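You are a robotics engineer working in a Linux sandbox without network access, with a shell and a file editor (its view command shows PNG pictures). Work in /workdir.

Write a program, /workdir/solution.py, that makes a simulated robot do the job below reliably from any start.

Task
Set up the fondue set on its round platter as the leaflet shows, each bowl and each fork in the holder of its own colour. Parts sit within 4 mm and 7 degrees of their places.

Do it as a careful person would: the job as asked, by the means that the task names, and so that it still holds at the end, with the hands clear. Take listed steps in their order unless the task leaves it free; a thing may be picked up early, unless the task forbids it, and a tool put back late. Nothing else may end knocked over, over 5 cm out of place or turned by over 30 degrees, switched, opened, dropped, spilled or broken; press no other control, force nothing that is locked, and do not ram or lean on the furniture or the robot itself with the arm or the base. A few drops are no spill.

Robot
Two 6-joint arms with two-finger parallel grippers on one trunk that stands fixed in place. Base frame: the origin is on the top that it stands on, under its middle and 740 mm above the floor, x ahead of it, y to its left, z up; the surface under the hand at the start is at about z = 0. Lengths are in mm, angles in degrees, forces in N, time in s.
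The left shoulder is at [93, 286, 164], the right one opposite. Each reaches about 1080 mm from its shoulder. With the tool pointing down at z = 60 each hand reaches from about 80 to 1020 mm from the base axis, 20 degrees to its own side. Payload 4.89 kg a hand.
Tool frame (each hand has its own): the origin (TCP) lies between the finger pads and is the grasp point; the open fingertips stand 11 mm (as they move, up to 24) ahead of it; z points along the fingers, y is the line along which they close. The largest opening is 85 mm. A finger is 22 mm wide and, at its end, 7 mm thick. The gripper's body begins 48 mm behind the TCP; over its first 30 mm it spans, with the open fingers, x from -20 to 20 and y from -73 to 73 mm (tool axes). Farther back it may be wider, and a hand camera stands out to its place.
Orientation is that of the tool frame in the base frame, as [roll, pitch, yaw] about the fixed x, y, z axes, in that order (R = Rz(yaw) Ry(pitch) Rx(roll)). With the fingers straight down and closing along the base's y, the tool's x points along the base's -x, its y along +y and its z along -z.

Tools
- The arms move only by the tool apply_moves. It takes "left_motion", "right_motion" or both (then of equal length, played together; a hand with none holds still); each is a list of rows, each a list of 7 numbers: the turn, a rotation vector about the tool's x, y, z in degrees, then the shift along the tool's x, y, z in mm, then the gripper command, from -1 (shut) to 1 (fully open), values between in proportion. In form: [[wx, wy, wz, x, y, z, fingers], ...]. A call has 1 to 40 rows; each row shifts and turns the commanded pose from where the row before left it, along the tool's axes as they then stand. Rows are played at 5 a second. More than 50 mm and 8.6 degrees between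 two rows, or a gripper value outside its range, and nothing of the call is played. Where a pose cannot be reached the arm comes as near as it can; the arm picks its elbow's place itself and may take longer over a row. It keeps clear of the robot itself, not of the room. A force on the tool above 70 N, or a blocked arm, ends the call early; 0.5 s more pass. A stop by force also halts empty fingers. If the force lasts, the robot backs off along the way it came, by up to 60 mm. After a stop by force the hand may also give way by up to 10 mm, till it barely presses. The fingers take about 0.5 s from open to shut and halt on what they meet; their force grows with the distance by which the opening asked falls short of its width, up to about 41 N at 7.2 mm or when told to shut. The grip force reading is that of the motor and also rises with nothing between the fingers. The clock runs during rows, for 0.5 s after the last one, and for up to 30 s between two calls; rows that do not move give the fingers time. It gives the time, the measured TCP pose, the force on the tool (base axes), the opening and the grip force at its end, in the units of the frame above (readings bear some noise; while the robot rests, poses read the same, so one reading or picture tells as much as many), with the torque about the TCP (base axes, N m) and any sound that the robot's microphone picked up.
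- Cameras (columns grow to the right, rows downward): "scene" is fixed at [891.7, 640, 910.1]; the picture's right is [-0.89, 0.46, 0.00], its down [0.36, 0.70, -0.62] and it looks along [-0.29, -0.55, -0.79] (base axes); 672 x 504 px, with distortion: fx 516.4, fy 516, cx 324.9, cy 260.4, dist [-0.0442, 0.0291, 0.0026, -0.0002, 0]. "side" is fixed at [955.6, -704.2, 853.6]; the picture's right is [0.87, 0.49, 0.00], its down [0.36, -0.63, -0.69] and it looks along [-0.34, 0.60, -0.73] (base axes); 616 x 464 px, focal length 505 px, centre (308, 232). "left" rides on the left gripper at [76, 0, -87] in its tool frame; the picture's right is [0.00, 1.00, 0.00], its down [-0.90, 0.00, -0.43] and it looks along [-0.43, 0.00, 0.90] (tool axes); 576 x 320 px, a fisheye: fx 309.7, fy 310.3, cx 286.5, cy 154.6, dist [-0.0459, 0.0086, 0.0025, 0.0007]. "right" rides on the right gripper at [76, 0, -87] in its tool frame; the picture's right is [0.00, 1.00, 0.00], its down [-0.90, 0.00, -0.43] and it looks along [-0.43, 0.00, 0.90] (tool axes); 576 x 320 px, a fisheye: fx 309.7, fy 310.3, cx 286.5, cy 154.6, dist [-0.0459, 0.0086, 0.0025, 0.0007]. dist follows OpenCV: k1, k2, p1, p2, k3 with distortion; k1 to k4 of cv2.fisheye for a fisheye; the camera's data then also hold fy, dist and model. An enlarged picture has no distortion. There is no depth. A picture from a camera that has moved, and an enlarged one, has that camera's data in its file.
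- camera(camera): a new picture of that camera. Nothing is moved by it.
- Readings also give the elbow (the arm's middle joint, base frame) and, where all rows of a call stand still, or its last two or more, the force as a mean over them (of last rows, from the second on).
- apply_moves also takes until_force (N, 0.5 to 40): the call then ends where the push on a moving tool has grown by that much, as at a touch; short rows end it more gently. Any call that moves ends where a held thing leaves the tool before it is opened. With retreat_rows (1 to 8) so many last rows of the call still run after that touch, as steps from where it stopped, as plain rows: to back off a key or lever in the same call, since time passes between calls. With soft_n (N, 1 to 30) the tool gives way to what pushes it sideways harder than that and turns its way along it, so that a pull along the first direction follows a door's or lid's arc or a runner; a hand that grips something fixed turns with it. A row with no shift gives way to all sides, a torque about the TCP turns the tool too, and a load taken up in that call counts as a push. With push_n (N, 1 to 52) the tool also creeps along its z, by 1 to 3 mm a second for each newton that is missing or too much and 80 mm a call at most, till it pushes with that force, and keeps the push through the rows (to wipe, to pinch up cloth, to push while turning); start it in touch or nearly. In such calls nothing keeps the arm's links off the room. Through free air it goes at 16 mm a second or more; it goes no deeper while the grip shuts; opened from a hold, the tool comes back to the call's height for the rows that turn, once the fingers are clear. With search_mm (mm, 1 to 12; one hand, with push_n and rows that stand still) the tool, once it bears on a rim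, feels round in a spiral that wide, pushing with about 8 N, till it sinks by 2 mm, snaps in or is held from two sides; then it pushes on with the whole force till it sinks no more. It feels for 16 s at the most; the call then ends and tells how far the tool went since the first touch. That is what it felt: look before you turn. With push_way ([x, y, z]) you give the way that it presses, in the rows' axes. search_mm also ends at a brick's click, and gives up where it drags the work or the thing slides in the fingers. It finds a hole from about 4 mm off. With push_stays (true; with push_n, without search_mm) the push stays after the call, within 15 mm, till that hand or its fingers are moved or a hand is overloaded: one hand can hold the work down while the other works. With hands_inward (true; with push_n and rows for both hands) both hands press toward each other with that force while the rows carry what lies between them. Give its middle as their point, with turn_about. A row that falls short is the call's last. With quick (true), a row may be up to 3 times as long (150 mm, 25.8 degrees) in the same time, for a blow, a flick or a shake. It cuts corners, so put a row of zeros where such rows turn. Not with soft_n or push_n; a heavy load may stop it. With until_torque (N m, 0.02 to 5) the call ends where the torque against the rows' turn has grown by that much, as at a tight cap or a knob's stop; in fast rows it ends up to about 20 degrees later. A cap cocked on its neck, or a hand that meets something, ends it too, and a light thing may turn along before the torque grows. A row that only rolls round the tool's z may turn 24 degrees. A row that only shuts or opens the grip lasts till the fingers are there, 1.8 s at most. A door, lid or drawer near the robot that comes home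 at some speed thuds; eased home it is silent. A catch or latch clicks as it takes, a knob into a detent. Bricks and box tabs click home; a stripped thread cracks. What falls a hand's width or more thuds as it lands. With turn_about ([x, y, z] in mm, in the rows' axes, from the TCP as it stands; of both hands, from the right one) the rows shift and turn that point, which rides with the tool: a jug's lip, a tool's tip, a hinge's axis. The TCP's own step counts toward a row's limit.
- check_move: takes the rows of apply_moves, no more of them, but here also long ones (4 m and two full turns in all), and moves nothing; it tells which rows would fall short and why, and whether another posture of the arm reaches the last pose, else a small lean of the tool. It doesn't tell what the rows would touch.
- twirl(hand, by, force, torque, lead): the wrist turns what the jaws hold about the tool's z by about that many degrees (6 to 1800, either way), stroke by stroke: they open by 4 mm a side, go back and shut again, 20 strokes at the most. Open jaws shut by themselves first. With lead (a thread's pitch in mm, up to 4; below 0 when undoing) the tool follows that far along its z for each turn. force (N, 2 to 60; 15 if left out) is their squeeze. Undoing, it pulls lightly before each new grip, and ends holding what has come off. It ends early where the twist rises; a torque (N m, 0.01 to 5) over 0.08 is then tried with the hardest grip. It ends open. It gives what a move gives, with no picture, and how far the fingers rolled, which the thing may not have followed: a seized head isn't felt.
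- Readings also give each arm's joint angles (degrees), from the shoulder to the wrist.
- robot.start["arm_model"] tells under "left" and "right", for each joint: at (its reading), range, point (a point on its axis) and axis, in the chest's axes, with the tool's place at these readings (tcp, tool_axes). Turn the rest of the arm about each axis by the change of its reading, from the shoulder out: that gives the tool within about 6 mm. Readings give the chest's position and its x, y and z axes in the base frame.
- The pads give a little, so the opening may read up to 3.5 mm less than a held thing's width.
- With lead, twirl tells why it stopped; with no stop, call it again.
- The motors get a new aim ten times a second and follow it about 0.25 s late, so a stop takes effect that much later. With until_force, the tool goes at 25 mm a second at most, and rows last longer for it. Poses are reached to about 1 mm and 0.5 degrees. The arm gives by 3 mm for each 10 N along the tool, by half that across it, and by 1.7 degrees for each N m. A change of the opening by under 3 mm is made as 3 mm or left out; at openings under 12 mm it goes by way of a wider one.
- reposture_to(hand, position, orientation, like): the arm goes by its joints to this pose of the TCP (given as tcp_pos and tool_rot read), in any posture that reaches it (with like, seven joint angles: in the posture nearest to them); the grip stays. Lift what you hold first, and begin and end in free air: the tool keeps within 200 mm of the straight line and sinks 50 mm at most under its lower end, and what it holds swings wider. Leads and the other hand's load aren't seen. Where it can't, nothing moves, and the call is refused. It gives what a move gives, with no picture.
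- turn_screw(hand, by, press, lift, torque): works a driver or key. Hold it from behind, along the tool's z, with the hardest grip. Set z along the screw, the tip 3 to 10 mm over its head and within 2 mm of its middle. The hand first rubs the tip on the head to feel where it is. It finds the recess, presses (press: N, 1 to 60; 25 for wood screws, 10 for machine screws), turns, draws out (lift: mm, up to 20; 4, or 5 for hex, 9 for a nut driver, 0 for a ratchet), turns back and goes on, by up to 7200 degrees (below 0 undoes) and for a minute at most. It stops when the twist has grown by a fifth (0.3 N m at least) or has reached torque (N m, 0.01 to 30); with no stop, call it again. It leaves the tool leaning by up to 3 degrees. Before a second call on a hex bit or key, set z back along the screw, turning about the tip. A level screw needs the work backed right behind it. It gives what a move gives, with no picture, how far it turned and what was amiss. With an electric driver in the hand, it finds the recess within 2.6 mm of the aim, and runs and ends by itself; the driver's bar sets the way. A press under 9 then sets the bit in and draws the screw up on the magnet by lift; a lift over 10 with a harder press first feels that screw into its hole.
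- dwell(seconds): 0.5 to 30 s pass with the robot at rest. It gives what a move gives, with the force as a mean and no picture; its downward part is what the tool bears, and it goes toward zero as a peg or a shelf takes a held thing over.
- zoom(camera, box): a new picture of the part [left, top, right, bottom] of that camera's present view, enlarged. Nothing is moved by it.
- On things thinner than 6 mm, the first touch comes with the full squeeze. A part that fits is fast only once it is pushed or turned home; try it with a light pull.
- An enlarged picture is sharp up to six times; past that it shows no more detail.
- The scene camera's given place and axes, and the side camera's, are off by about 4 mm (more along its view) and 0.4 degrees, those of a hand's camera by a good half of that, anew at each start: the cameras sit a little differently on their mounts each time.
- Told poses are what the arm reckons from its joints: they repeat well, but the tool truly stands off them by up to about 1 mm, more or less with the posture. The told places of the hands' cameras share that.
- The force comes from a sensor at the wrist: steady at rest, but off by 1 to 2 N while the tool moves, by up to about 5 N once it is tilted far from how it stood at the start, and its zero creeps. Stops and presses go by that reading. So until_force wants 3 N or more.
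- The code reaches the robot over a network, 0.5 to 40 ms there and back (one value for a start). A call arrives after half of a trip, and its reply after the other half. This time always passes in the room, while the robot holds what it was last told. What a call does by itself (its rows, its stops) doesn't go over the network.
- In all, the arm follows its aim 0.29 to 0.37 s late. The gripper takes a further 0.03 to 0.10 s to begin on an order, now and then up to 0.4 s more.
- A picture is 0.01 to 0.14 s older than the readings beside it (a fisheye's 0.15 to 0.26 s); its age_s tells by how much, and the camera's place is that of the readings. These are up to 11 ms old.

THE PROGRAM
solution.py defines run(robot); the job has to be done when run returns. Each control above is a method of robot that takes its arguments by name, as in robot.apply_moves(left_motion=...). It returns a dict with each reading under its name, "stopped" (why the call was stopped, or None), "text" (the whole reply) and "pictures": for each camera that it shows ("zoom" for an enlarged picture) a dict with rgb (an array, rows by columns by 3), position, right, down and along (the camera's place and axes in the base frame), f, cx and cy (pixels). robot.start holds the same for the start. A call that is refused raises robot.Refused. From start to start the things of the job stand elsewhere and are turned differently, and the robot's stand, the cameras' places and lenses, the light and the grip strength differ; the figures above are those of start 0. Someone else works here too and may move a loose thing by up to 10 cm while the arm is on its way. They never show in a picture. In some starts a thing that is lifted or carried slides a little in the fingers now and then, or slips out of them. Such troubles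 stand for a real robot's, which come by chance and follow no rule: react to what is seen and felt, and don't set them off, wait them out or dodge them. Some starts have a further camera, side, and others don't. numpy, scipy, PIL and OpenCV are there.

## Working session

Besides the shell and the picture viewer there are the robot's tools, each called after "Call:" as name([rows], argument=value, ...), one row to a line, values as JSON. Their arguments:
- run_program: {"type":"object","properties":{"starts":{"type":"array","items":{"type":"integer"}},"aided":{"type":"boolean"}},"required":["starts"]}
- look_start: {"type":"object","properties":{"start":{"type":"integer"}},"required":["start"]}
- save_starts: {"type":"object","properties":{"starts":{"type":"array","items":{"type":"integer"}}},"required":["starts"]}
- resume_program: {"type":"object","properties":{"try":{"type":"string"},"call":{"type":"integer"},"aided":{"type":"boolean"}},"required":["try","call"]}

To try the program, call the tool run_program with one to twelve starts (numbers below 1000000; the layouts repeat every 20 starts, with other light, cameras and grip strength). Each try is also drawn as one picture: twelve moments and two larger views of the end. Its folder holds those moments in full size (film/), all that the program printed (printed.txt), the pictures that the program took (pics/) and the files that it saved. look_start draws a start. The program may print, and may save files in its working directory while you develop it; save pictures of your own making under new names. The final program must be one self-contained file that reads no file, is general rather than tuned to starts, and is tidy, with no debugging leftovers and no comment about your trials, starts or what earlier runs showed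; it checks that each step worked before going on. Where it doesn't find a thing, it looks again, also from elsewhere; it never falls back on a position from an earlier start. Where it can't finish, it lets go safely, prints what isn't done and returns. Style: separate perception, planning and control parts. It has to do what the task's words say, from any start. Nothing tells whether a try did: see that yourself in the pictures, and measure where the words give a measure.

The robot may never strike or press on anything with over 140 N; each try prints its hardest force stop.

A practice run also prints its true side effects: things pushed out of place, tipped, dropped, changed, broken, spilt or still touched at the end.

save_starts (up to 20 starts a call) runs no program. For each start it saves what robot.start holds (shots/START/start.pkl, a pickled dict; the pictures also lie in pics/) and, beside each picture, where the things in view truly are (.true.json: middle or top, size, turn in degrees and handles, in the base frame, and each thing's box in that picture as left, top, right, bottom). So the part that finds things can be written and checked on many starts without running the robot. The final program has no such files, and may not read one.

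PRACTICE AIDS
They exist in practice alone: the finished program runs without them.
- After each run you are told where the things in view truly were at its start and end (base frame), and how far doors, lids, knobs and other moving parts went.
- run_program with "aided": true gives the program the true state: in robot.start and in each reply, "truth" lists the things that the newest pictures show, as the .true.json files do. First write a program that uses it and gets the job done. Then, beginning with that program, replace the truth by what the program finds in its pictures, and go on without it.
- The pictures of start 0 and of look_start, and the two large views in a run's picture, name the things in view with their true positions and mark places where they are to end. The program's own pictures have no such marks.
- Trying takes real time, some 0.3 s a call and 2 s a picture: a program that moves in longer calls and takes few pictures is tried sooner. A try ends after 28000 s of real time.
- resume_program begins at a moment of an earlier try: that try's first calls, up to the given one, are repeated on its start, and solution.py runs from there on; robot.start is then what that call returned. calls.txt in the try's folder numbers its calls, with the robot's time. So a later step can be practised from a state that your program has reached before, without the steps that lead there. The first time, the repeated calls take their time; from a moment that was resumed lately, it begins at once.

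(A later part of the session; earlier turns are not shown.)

View /workdir/start0/pics/000_scene.png

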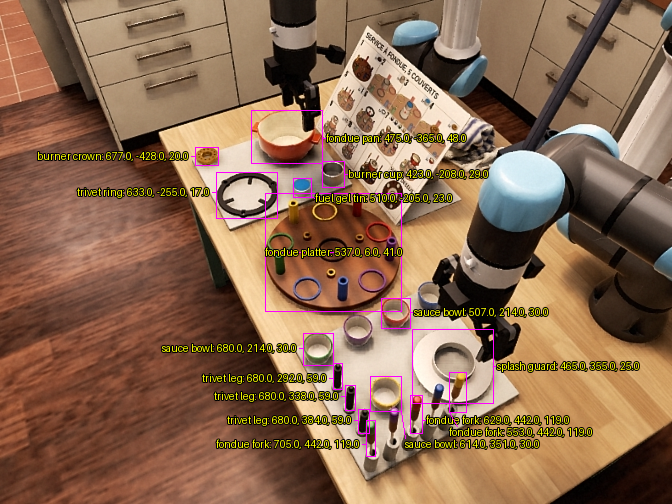

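```bash
cd /workdir && python3 - <<'E'
import pickle
for r in ('003','004','005','006','007'):
    L=pickle.load(open(f'runs/{r}_start0/log.pkl','rb'))
    print(r,[(l['tag'],l['cam'][0],l['pic']['rgb'].shape[:2]) for l in L])
E
cat mont.py; cat tr.py; python3 tr.py | head -60; ls runs/003_start0/pics
```

```text
003 [('top', 's', (464, 616)), ('fin', 's', (464, 616)), ('plat', 'r', (320, 576)), ('platz', 'r', (576, 576)), ('platz2', 'r', (576, 576)), ('platz', 'r', (576, 576)), ('platz', 'r', (576, 576)), ('mat', 'r', (320, 576)), ('matz', 'r', (576, 576)), ('mat', 'l', (320, 576)), ('matz', 'l', (576, 576))]
004 [('leaf', 'r', (576, 576)), ('leaf', 'r', (320, 576)), ('socket_top', 'r', (576, 576)), ('socket_obl', 'r', (576, 576)), ('tube_top', 'r', (576, 576)), ('tube_obl', 'r', (576, 576)), ('ring_top', 'r', (576, 576)), ('ring_obl', 'r', (576, 576)), ('cup_top', 'r', (576, 576)), ('cup_obl', 'r', (576, 576)), ('tin_top', 'r', (576, 576)), ('tin_obl', 'r', (576, 576)), ('trivet_top', 'r', (576, 576)), ('trivet_obl', 'r', (576, 576)), ('crown_top', 'r', (576, 576)), ('crown_obl', 'r', (576, 576)), ('pan_top', 'r', (576, 576)), ('pan_obl', 'r', (576, 576))]
005 [('legs', 'l', (576, 576)), ('legtop', 'l', (576, 576)), ('forks', 'l', (576, 576)), ('forkstop', 'l', (576, 576)), ('leg_own', 'l', (320, 576)), ('leg_-30', 'r', (576, 576)), ('leg_-65', 'r', (576, 576)), ('leg_10', 'r', (576, 576)), ('bowl_own', 'l', (320, 576)), ('bowl_-10', 'r', (576, 576)), ('bowl_20', 'r', (576, 576)), ('guard_own', 'l', (320, 576)), ('guard_-20', 'r', (576, 576)), ('guard_-20', 'r', (576, 576)), ('crown_own', 'r', (320, 576)), ('crown_-15', 'l', (576, 576)), ('crown_20', 'l', (576, 576)), ('pan_own', 'r', (320, 576)), ('pan_-20', 'l', (576, 576))]
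006 [('v210_0', 'r', (576, 576)), ('v210_-60', 'r', (576, 576)), ('v210_-120', 'r', (576, 576)), ('v210_60', 'r', (576, 576)), ('v210_120', 'r', (576, 576)), ('v130_120', 'r', (576, 576)), ('v130_0', 'r', (576, 576)), ('v130_-120', 'r', (576, 576)), ('top0', 'r', (576, 576)), ('top90', 'r', (576, 576)), ('v210_0', 'l', (576, 576)), ('v210_-60', 'l', (576, 576)), ('v210_-120', 'l', (576, 576)), ('v210_60', 'l', (576, 576)), ('v210_120', 'l', (576, 576)), ('v130_120', 'l', (576, 576)), ('v130_0', 'l', (576, 576)), ('v130_-120', 'l', (576, 576)), ('top0', 'l', (576, 576)), ('top90', 'l', (576, 576))]
007 [('fork_a', 'r', (576, 576)), ('fork_all', 'r', (576, 576)), ('own', 'l', (576, 576)), ('owntip', 'l', (576, 576)), ('fork_b', 'r', (576, 576)), ('hand', 'r', (576, 576)), ('leaf', 'r', (576, 576)), ('ring_own', 'r', (320, 576)), ('ring_ownz', 'r', (576, 576)), ('under', 's', (506, 672))]
import sys
from PIL import Image, ImageDraw
def mont(files, cols, out, scale=1.0):
    ims=[Image.open(f).convert('RGB') for f in files]
    w=max(i.width for i in ims); h=max(i.height for i in ims)
    w=int(w*scale); h=int(h*scale)
    rows=(len(ims)+cols-1)//cols
    M=Image.new('RGB',(w*cols,h*rows))
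    for k,i in enumerate(ims):
        i=i.resize((int(i.width*scale),int(i.height*scale)),Image.LANCZOS)
        ImageDraw.Draw(i).text((3,3),files[k][-40:],fill=(255,255,0))
        M.paste(i,((k%cols)*w,(k//cols)*h))
    M.save(out)
if __name__=='__main__':
    mont(sys.argv[4:],int(sys.argv[2]),sys.argv[1],float(sys.argv[3]))
import json,glob,pickle
for s in range(20):
    th={}
    for f in glob.glob(f'shots/{s}/pics/*.true.json'):
        for t in json.load(open(f))['things']:
            th[(t['name'],tuple(t['centre']))]=t
    d=pickle.load(open(f'shots/{s}/start.pkl','rb'))
    print(s,list(d['pictures']),d['left_tcp_pos'],d['left_tool_rot'],d['right_tcp_pos'],d['right_tool_rot'],d['chest position'],d['pictures']['scene']['position'])
    print('   ','; '.join(f"{k[0].split()[-1]} {[int(x) for x in k[1]]} y{t['yaw']:.0f}"+(f" t{t['tilt']}" if t['tilt'] else '') for k,t in sorted(th.items())))
0 ['scene', 'right', 'left', 'side'] [536.8, 398.5, 272.8] [-180.0, 0.0, 180.0] [547.3, -122.9, 309.8] [179.9, 0.0, -180.0] [-0.0, 0.1, 164.1] [891.7 640.  910.1]
    crown [677, -428, 20] y150; cup [423, -208, 29] y90; fork [553, 442, 119] y90 t5; fork [629, 442, 119] y90 t5; fork [705, 442, 119] y90 t5; pan [475, -365, 48] y135; platter [537, 6, 41] y89; tin [510, -205, 23] y90; bowl [507, 214, 30] y90; bowl [614, 351, 30] y-41; bowl [680, 214, 30] y90; guard [465, 355, 25] y90; leg [680, 292, 59] y90; leg [680, 338, 59] y90; leg [680, 384, 59] y90; ring [633, -255, 17] y90
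1 ['scene', 'right', 'left', 'side'] [587.4, 440.9, 302.3] [180.0, 0.1, 180.0] [547.5, -121.7, 283.5] [179.9, 0.1, 180.0] [-0.0, 0.1, 164.0] [1131.4 -660.5  728.3]
    crown [675, -410, 20] y90; cup [423, -208, 29] y90; fork [553, 442, 119] y90 t5; fork [629, 442, 119] y90 t5; fork [705, 442, 119] y90 t5; pan [475, -365, 48] y135; platter [530, 5, 41] y90; tin [510, -205, 23] y90; bowl [507, 214, 30] y90; bowl [596, 383, 30] y-7; bowl [680, 214, 30] y90; guard [465, 355, 25] y90; leg [680, 292, 59] y90; leg [680, 338, 59] y90; leg [680, 384, 59] y90; ring [633, -255, 17] y90
2 ['scene', 'right', 'left', 'side'] [616.0, 392.5, 307.3] [180.0, 0.0, 180.0] [571.7, -174.9, 314.7] [-180.0, 0.0, -180.0] [0.1, 0.1, 164.1] [ 927.9 -792.8  734.2]
    crown [695, -376, 20] y-96; cup [426, -217, 29] y91; fork [553, 442, 119] y90 t5; fork [629, 442, 119] y90 t5; fork [705, 442, 119] y90 t5; pan [482, -373, 48] y136; platter [530, 5, 41] y90; tin [513, -212, 23] y91; bowl [507, 214, 30] y90; bowl [593, 370, 30] y-157; bowl [680, 214, 30] y90; guard [465, 355, 25] y90; leg [680, 292, 59] y90; leg [680, 338, 59] y90; leg [680, 384, 59] y90; ring [637, -259, 17] y91
3 ['scene', 'right', 'left', 'side'] [674.4, 366.6, 264.4] [180.0, 0.0, 179.9] [555.3, -78.7, 246.7] [180.0, 0.0, -180.0] [-0.1, -0.3, 163.9] [1103.6  670.8  700.4]
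    crown [732, -412, 17] y-89 t27; cup [429, -210, 29] y91; fork [553, 442, 119] y90 t5; fork [629, 442, 119] y90 t5; fork [705, 442, 119] y90 t5; pan [484, -366, 48] y136; platter [529, 0, 41] y91; tin [516, -206, 23] y91; bowl [507, 214, 30] y90; bowl [621, 370, 30] y-165; bowl [680, 214, 30] y90; guard [465, 355, 25] y90; leg [680, 292, 59] y90; leg [680, 338, 59] y90; leg [680, 384, 59] y90; ring [640, -253, 17] y91
4 ['scene', 'right', 'left', 'side'] [564.7, 391.6, 343.9] [180.0, 0.0, 180.0] [548.7, -118.4, 352.9] [-180.0, 0.1, 180.0] [0.1, -0.0, 164.0] [1170.1 -560.9  796.8]
    crown [713, -415, 20] y-41; cup [423, -208, 29] y90; fork [553, 442, 119] y90 t5; fork [629, 442, 119] y90 t5; fork [705, 442, 119] y90 t5; pan [475, -365, 48] y135; platter [530, 5, 41] y90; tin [510, -205, 23] y90; bowl [507, 214, 30] y90; bowl [560, 316, 30] y-84; bowl [680, 214, 30] y90; guard [439, 365, 25] y-86; leg [680, 292, 59] y90; leg [680, 338, 59] y90; leg [680, 384, 59] y90; ring [633, -255, 17] y90
5 ['scene', 'right', 'left', 'side'] [584.7, 294.7, 278.1] [179.9, 0.1, 179.8] [546.7, -126.4, 311.8] [180.0, 0.1, -180.0] [0.1, 0.0, 163.9] [1017.6 -594.5  884.2]
    crown [724, -419, 17] y-45 t23; cup [423, -208, 29] y90; fork [553, 442, 119] y90 t5; fork [629, 442, 119] y90 t5; fork [705, 442, 119] y90 t5; pan [475, -365, 48] y135; platter [539, 5, 41] y89; tin [510, -205, 23] y90; bowl [507, 214, 30] y90; bowl [629, 302, 30] y87; bowl [680, 214, 30] y90; guard [465, 355, 25] y90; leg [680, 292, 59] y90; leg [680, 338, 59] y90; leg [680, 384, 59] y90; ring [633, -255, 17] y90
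6 ['scene', 'right', 'left', 'side'] [547.1, 349.2, 323.7] [180.0, 0.0, 180.0] [537.4, -161.3, 317.3] [179.9, 0.0, -180.0] [-0.1, -0.1, 164.0] [1124.   569.9  757.3]
    crown [674, -471, 14] y-101 t16; cup [423, -208, 29] y90; fork [553, 442, 119] y90 t5; fork [629, 442, 119] y90 t5; fork [705, 442, 119] y90 t5; pan [527, -433, 48] y-5; platter [539, 5, 41] y90; tin [499, -222, 23] y34; bowl [507, 214, 30] y90; bowl [615, 337, 30] y-48; bowl [680, 214, 30] y90; guard [465, 355, 25] y90; leg [680, 292, 59] y90; leg [680, 338, 59] y90; leg [680, 384, 59] y90; ring [633, -255, 17] y90
7 ['scene', 'right', 'left', 'side'] [557.2, 314.8, 338.7] [-180.0, 0.0, 180.0] [550.8, -107.1, 287.3] [179.9, 0.0, 179.9] [-0.1, -0.0, 163.9] [ 753.4 -719.7  873.7]
    crown [729, -435, 18] y-14 t28; cup [426, -214, 29] y91; fork [553, 442, 119] y90 t5; fork [629, 442, 119] y90 t5; fork [705, 442, 119] y90 t5; pan [482, -370, 48] y136; platter [545, 14, 41] y90; tin [512, -194, 23] y74; bowl [507, 214, 30] y90; bowl [588, 354, 30] y111; bowl [680, 214, 30] y90; guard [465, 355, 25] y90; leg [680, 292, 59] y90; leg [680, 338, 59] y90; leg [680, 384, 59] y90; ring [637, -257, 17] y91
8 ['scene', 'right', 'left', 'side'] [643.1, 450.8, 279.5] [180.0, 0.0, -180.0] [637.2, -102.5, 250.6] [-180.0, 0.0, -180.0] [0.0, 0.0, 163.9] [ 1238.2 -1259.8  1274.9]
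    crown [718, -459, 16] y120 t20; cup [423, -208, 29] y90; fork [553, 442, 119] y90 t5; fork [629, 442, 119] y90 t5; fork [705, 442, 119] y90 t5; pan [475, -365, 48] y135; platter [570, 2, 41] y89; tin [510, -205, 23] y90; bowl [507, 214, 30] y90; bowl [592, 334, 30] y-161; bowl [680, 214, 30] y90; guard [465, 355, 25] y90; leg [680, 292, 59] y90; leg [680, 338, 59] y90; leg [680, 384, 59] y90; ring [633, -255, 17] y90
9 ['scene', 'right', 'left', 'side'] [636.2, 395.1, 288.8] [-180.0, 0.0, 179.9] [529.8, -184.5, 326.2] [-180.0, 0.0, 180.0] [0.1, 0.1, 164.1] [1413.6 -943.7 1420.3]
    crown [656, -466, 15] y39 t19; cup [423, -208, 29] y90; fork [553, 442, 119] y90 t5; fork [629, 442, 119] y90 t5; fork [705, 442, 119] y90 t5; pan [475, -365, 48] y135; platter [544, 8, 41] y90; tin [515, -189, 23] y-179; bowl [507, 214, 30] y90; bowl [614, 387, 30] y16; bowl [680, 214, 30] y90; guard [465, 355, 25] y90; leg [680, 292, 59] y90; leg [680, 338, 59] y90; leg [680, 384, 59] y90; ring [633, -255, 17] y90
10 ['scene', 'right', 'left', 'side'] [504.0, 344.5, 314.6] [-180.0, 0.0, 180.0] [532.3, -176.1, 315.4] [179.9, 0.0, 180.0] [0.1, -0.2, 163.8] [1042.2  412.7  938.8]
    crown [722, -437, 17] y-85 t24; cup [420, -210, 29] y92; fork [553, 442, 119] y90 t5; fork [629, 442, 119] y90 t5; fork [705, 442, 119] y90 t5; pan [543, -425, 48] y2; platter [530, 5, 41] y90; tin [507, -204, 23] y92; bowl [507, 214, 30] y90; bowl [627, 339, 30] y80; bowl [680, 214, 30] y90; guard [465, 355, 25] y90; leg [680, 292, 59] y90; leg [680, 338, 59] y90; leg [680, 384, 59] y90; ring [631, -250, 17] y92
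11 ['scene', 'right', 'left', 'side'] [671.9, 319.1, 251.1] [180.0, 0.0, 180.0] [551.7, -101.6, 290.4] [179.9, 0.0, -180.0] [0.0, 0.0, 164.1] [1149.8 -614.6  805. ]
    crown [727, -457, 15] y-89 t20; cup [423, -208, 29] y90; fork [553, 442, 119] y90 t5; fork [629, 442, 119] y90 t5; fork [705, 442, 119] y90 t5; pan [535, -448, 48] y82; platter [530, 5, 41] y90; tin [510, -205, 23] y90; bowl [507, 214, 30] y90; bowl [612, 354, 30] y58; bowl [680, 214, 30] y90; guard [465, 355, 25] y90; leg [680, 292, 59] y90; leg [680, 338, 59] y90; leg [680, 384, 59] y90; ring [633, -255, 17] y90
12 ['scene', 'right', 'left', 'side'] [614.6, 392.2, 331.6] [180.0, 0.0, -180.0] [551.4, -103.2, 279.2] [179.9, 0.0, -180.0] [0.0, -0.0, 163.9] [ 933.2 -641.6  935.4]
    crown [706, -450, 18] y31 t28; cup [421, -210, 29] y90; fork [553, 442, 119] y90 t5; fork [629, 442, 119] y90 t5; fork [705, 442, 119] y90 t5; pan [508, -448, 48] y-157; platter [530, 5, 41] y90; tin [508, -207, 23] y90; bowl [507, 214, 30] y90; bowl [597, 334, 30] y126; bowl [680, 214, 30] y90; guard [465, 355, 25] y90; leg [680, 292, 59] y90; leg [680, 338, 59] y90; leg [680, 384, 59] y90; ring [654, -233, 17] y91
13 ['scene', 'right', 'left', 'side'] [577.7, 394.6, 301.1] [-180.0, 0.1, 180.0] [660.4, -192.2, 262.7] [180.0, 0.0, -180.0] [-0.0, 0.0, 163.9] [929.  587.8 880.7]
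    crown [669, -465, 15] y-24 t19; cup [423, -208, 29] y90; fork [553, 442, 119] y90 t5; fork [629, 442, 119] y90 t5; fork [705, 442, 119] y90 t5; pan [475, -365, 48] y135; platter [530, 5, 41] y90; tin [510, -205, 23] y90; bowl [507, 214, 30] y90; bowl [597, 340, 30] y-127; bowl [680, 214, 30] y90; guard [465, 355, 25] y90; leg [680, 292, 59] y90; leg [680, 338, 59] y90; leg [680, 384, 59] y90; ring [633, -255, 17] y90
14 ['scene', 'right', 'left', 'side'] [541.7, 413.3, 306.6] [180.0, -0.1, 180.0] [546.8, -125.8, 257.7] [-180.0, 0.0, 180.0] [-0.0, -0.1, 164.2] [ 906.5 -528.9  991.2]
    crown [729, -386, 15] y-104 t19; cup [423, -208, 29] y90; fork [553, 442, 119] y90 t5; fork [629, 442, 119] y90 t5; fork [705, 442, 119] y90 t5; pan [475, -365, 48] y135; platter [573, 8, 41] y88; tin [510, -205, 23] y90; bowl [507, 214, 30] y90; bowl [585, 379, 30] y103; bowl [680, 214, 30] y90; guard [465, 355, 25] y90; leg [680, 292, 59] y90; leg [680, 338, 59] y90; leg [680, 384, 59] y90; ring [633, -255, 17] y90
15 ['scene', 'right', 'left', 'side'] [500.8, 252.3, 313.0] [180.0, 0.0, -180.0] [530.0, -183.0, 353.6] [180.0, 0.0, -179.8] [0.0, 0.1, 164.0] [1020.2 -466.1  968.3]
    crown [697, -389, 20] y113; cup [413, -200, 29] y-175; fork [553, 442, 119] y90 t5; fork [629, 442, 119] y90 t5; fork [705, 442, 119] y90 t5; pan [475, -365, 48] y135; platter [578, 7, 41] y92; tin [510, -205, 23] y90; bowl [507, 214, 30] y90; bowl [616, 385, 30] y1; bowl [680, 214, 30] y90; guard [492, 336, 25] y-90; leg [680, 292, 59] y90; leg [680, 338, 59] y90; leg [680, 384, 59] y90; ring [633, -255, 17] y90
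16 ['scene', 'right', 'left', 'side'] [471.0, 364.1, 340.3] [180.0, 0.0, -180.0] [632.2, -187.9, 281.3] [180.0, 0.0, 180.0] [0.1, 0.0, 164.2] [931.4 543.9 943.2]
    crown [695, -399, 20] y-125; cup [426, -216, 29] y92; fork [551, 447, 119] y91 t5; fork [627, 448, 119] y91 t5; fork [703, 449, 119] y91 t5; pan [483, -372, 48] y137; platter [530, 5, 41] y90; tin [513, -211, 23] y92; bowl [509, 219, 30] y91; bowl [629, 388, 30] y88; bowl [682, 221, 30] y91; guard [465, 359, 25] y91; leg [680, 345, 59] y91; leg [680, 391, 59] y91; leg [681, 299, 59] y91; ring [638, -257, 17] y92
17 ['scene', 'right', 'left', 'side'] [601.3, 447.8, 288.5] [180.0, 0.0, 180.0] [545.8, -128.8, 308.5] [179.9, 0.1, 180.0] [-0.1, 0.1, 164.0] [1334.1 -746.9 1044. ]
    crown [728, -397, 16] y-45 t20; cup [423, -208, 29] y90; fork [553, 442, 119] y90 t5; fork [629, 442, 119] y90 t5; fork [705, 442, 119] y90 t5; pan [475, -365, 48] y135; platter [538, 0, 41] y92; tin [510, -205, 23] y90; bowl [507, 214, 30] y90; bowl [626, 385, 30] y-93; bowl [680, 214, 30] y90; guard [465, 355, 25] y90; leg [680, 292, 59] y90; leg [680, 338, 59] y90; leg [680, 384, 59] y90; ring [633, -255, 17] y90
18 ['scene', 'right', 'left', 'side'] [567.2, 282.3, 326.0] [180.0, 0.0, 180.0] [523.5, -202.5, 248.3] [179.9, 0.0, 180.0] [-0.2, -0.1, 163.8] [1040.3  746.9  708.8]
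    crown [692, -427, 20] y-148; cup [423, -208, 29] y90; fork [541, 451, 119] y92 t5; fork [617, 454, 119] y92 t5; fork [693, 457, 119] y92 t5; pan [474, -447, 48] y99; platter [530, 5, 41] y90; tin [510, -205, 23] y90; bowl [505, 221, 30] y92; bowl [591, 316, 30] y92; bowl [678, 228, 30] y92; guard [457, 360, 25] y92; leg [671, 398, 59] y92; leg [673, 352, 59] y92; leg [675, 306, 59] y92; ring [633, -255, 17] y90
19 ['scene', 'right', 'left', 'side'] [539.0, 394.2, 293.5] [-180.0, -0.1, -180.0] [551.0, -107.1, 271.4] [179.9, 0.1, -180.0] [0.1, 0.0, 164.0] [902.2 685.5 861.5]
    crown [727, -386, 16] y-135 t21; cup [423, -208, 29] y90; fork [553, 442, 119] y90 t5; fork [629, 442, 119] y90 t5; fork [705, 442, 119] y90 t5; pan [475, -365, 48] y135; platter [542, 8, 41] y88; tin [510, -205, 23] y90; bowl [507, 214, 30] y90; bowl [597, 305, 30] y90; bowl [680, 214, 30] y90; guard [465, 355, 25] y90; leg [680, 292, 59] y90; leg [680, 338, 59] y90; leg [680, 384, 59] y90; ring [633, -255, 17] y90
000_left.json
000_left.png
000_right.json
000_right.png
000_scene.json
000_scene.png
000_side.json
000_side.png
001_zoom.json
001_zoom.png
002_zoom.json
002_zoom.png
005_right.json
005_right.png
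006_zoom.json
006_zoom.png
007_zoom.json
007_zoom.png
011_zoom.json
011_zoom.png
015_zoom.json
015_zoom.png
017_right.json
017_right.png
018_zoom.json
018_zoom.png
021_left.json
021_left.png
022_zoom.json
022_zoom.png
```

```bash
cd /workdir && cat > dev/mlog.py <<'E'
import sys,pickle,numpy as np,cv2
# usage: mlog.py out.png cols size run:idx ...
ims=[]
sz=int(sys.argv[3]); cols=int(sys.argv[2]); cache={}
for a in sys.argv[4:]:
    r,i=a.split(':')
    if r not in cache: cache[r]=pickle.load(open(f'runs/{r}_start0/log.pkl','rb'))
    l=cache[r][int(i)]; im=np.asarray(l['pic']['rgb']); k=sz/max(im.shape[:2]); im=cv2.resize(im,None,fx=k,fy=k,interpolation=cv2.INTER_AREA)
    c=np.zeros((sz,sz,3),np.uint8); c[:im.shape[0],:im.shape[1]]=im[:sz,:sz]; cv2.putText(c,a+l['tag'],(3,12),0,.4,(255,255,0)); ims.append(c)
while len(ims)%cols: ims.append(np.zeros_like(ims[0]))
cv2.imwrite(sys.argv[1],np.vstack([np.hstack(ims[i:i+cols]) for i in range(0,len(ims),cols)])[...,::-1])
E
python3 dev/mlog.py v/a.png 4 400 003:8 003:10 006:8 006:0 004:9 004:11 004:13 004:15 005:0 005:2 007:2 007:8
```

```text
(no output)
```

View /workdir/v/a.png

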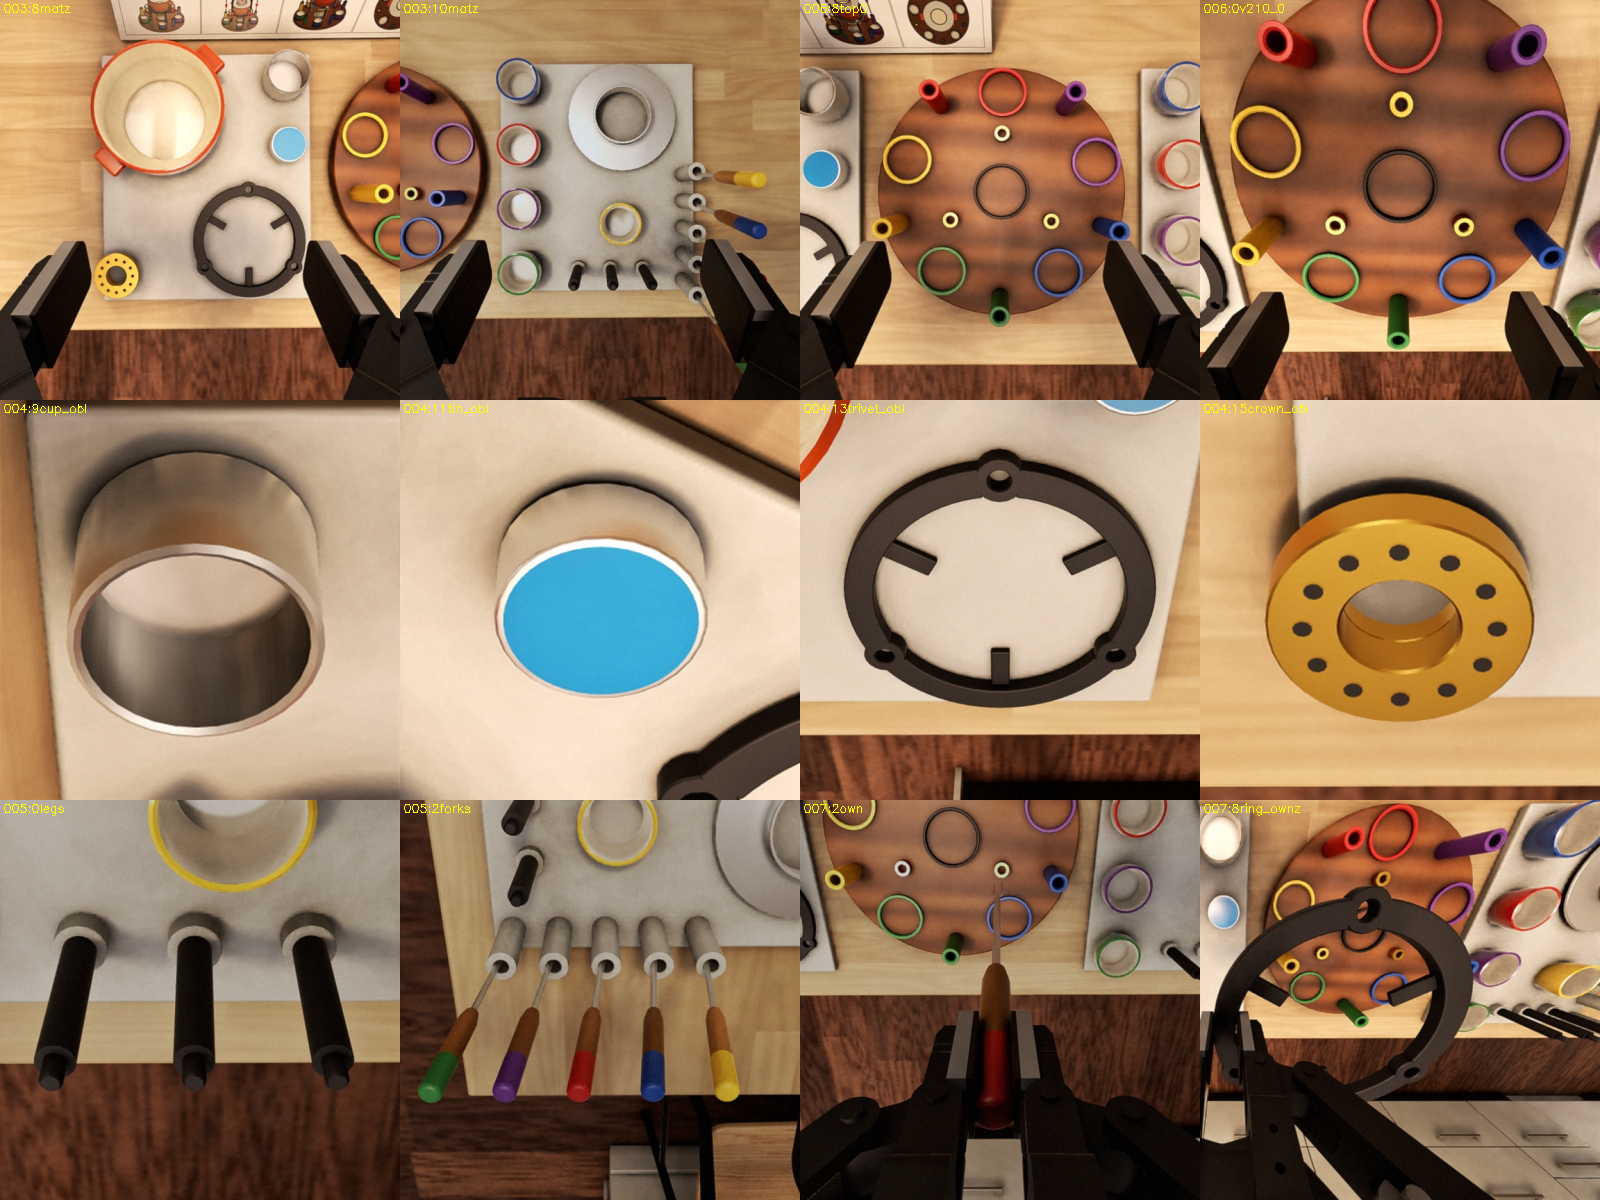

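```bash
cd /workdir && python3 - <<'E'
import pickle,numpy as np
L=pickle.load(open('runs/003_start0/log.pkl','rb'))
for i in (2,3,4,5):
    p=L[i]['pic']; print({k:v for k,v in p.items() if k!='rgb'})
d=pickle.load(open('shots/0/start.pkl','rb'))
print(d['arm_model']['left'])
print([k for k in d])
E
python3 dev/mlog.py v/a.png 3 520 007:5 005:9 005:15 005:13 004:17 005:18
```

```text
{'position': array([537.8,   4.8, 421.2]), 'right': array([-1.0e-04,  1.0e+00,  1.4e-03]), 'down': array([1.0e+00, 1.0e-04, 2.2e-03]), 'along': array([ 0.0022,  0.0014, -1.    ]), 'f': 309.7, 'cx': 286.5, 'cy': 154.6, 'fy': 310.3, 'dist': array([-0.0459,  0.0086,  0.0025,  0.0007]), 'model': 'fisheye', 'age_s': 0.22}
{'position': array([537.8,   4.8, 421.2]), 'right': array([-0.    ,  1.    ,  0.0016]), 'down': array([1.    , 0.    , 0.0019]), 'along': array([ 0.0019,  0.0016, -1.    ]), 'f': 435.5, 'cx': 288.9, 'cy': 275.6, 'age_s': 0.24}
{'position': array([537.8,   4.7, 421.1]), 'right': array([-0.    ,  1.    ,  0.0018]), 'down': array([1.    , 0.    , 0.0015]), 'along': array([ 0.0015,  0.0018, -1.    ]), 'f': 1053.3, 'cx': 289.7, 'cy': 267.3, 'age_s': 0.237}
{'position': array([539.1,   6.1, 420.3]), 'right': array([-1.    ,  0.0028,  0.0043]), 'down': array([ 0.0028,  1.    , -0.0062]), 'along': array([-0.0043, -0.0061, -1.    ]), 'f': 435.5, 'cx': 288.9, 'cy': 275.6, 'age_s': 0.222}
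{'at': [-13.75, -3.67, 0.0, 104.45, 100.79, 89.95, -13.71], 'range': [[-170.0, 170.0], [-95.0, 112.0], [0.0, 0.0], [2.0, 164.0], [-66.0, 273.0], [-170.0, 170.0], [-175.0, 175.0]], 'point': [[60.0, 420.0, 0.0], [92.8, 286.0, 0.0], [92.8, 286.0, 0.0], [35.3, 406.7, 424.2], [409.3, 498.3, 350.8], [439.5, 374.9, 350.8], [536.7, 398.6, 250.8]], 'axis': [[0.0, 0.0, -1.0], [-0.2378, 0.9713, 0.0], [0.0, 0.0, 0.0], [-0.2378, 0.9713, 0.0], [0.2378, -0.9713, 0.0], [0.9713, 0.2378, 0.0001], [-0.0003, 0.0008, 1.0]], 'slides': [False, False, False, False, False, False, False], 'tcp': [536.7, 398.5, 108.8], 'tool_axes': [[-1.0, -0.0007, -0.0003], [-0.0007, 1.0, -0.0008], [0.0003, -0.0008, -1.0]]}
['stopped', 'text', 'time', 'left_tcp_pos', 'left_tool_rot', 'left_force', 'left_moment', 'left_grip_width', 'left_grip_force', 'left_joint angles', 'left_elbow', 'right_tcp_pos', 'right_tool_rot', 'right_force', 'right_moment', 'right_grip_width', 'right_grip_force', 'right_joint angles', 'right_elbow', 'chest position', 'chest axes', 'pictures', 'arm_model']
```

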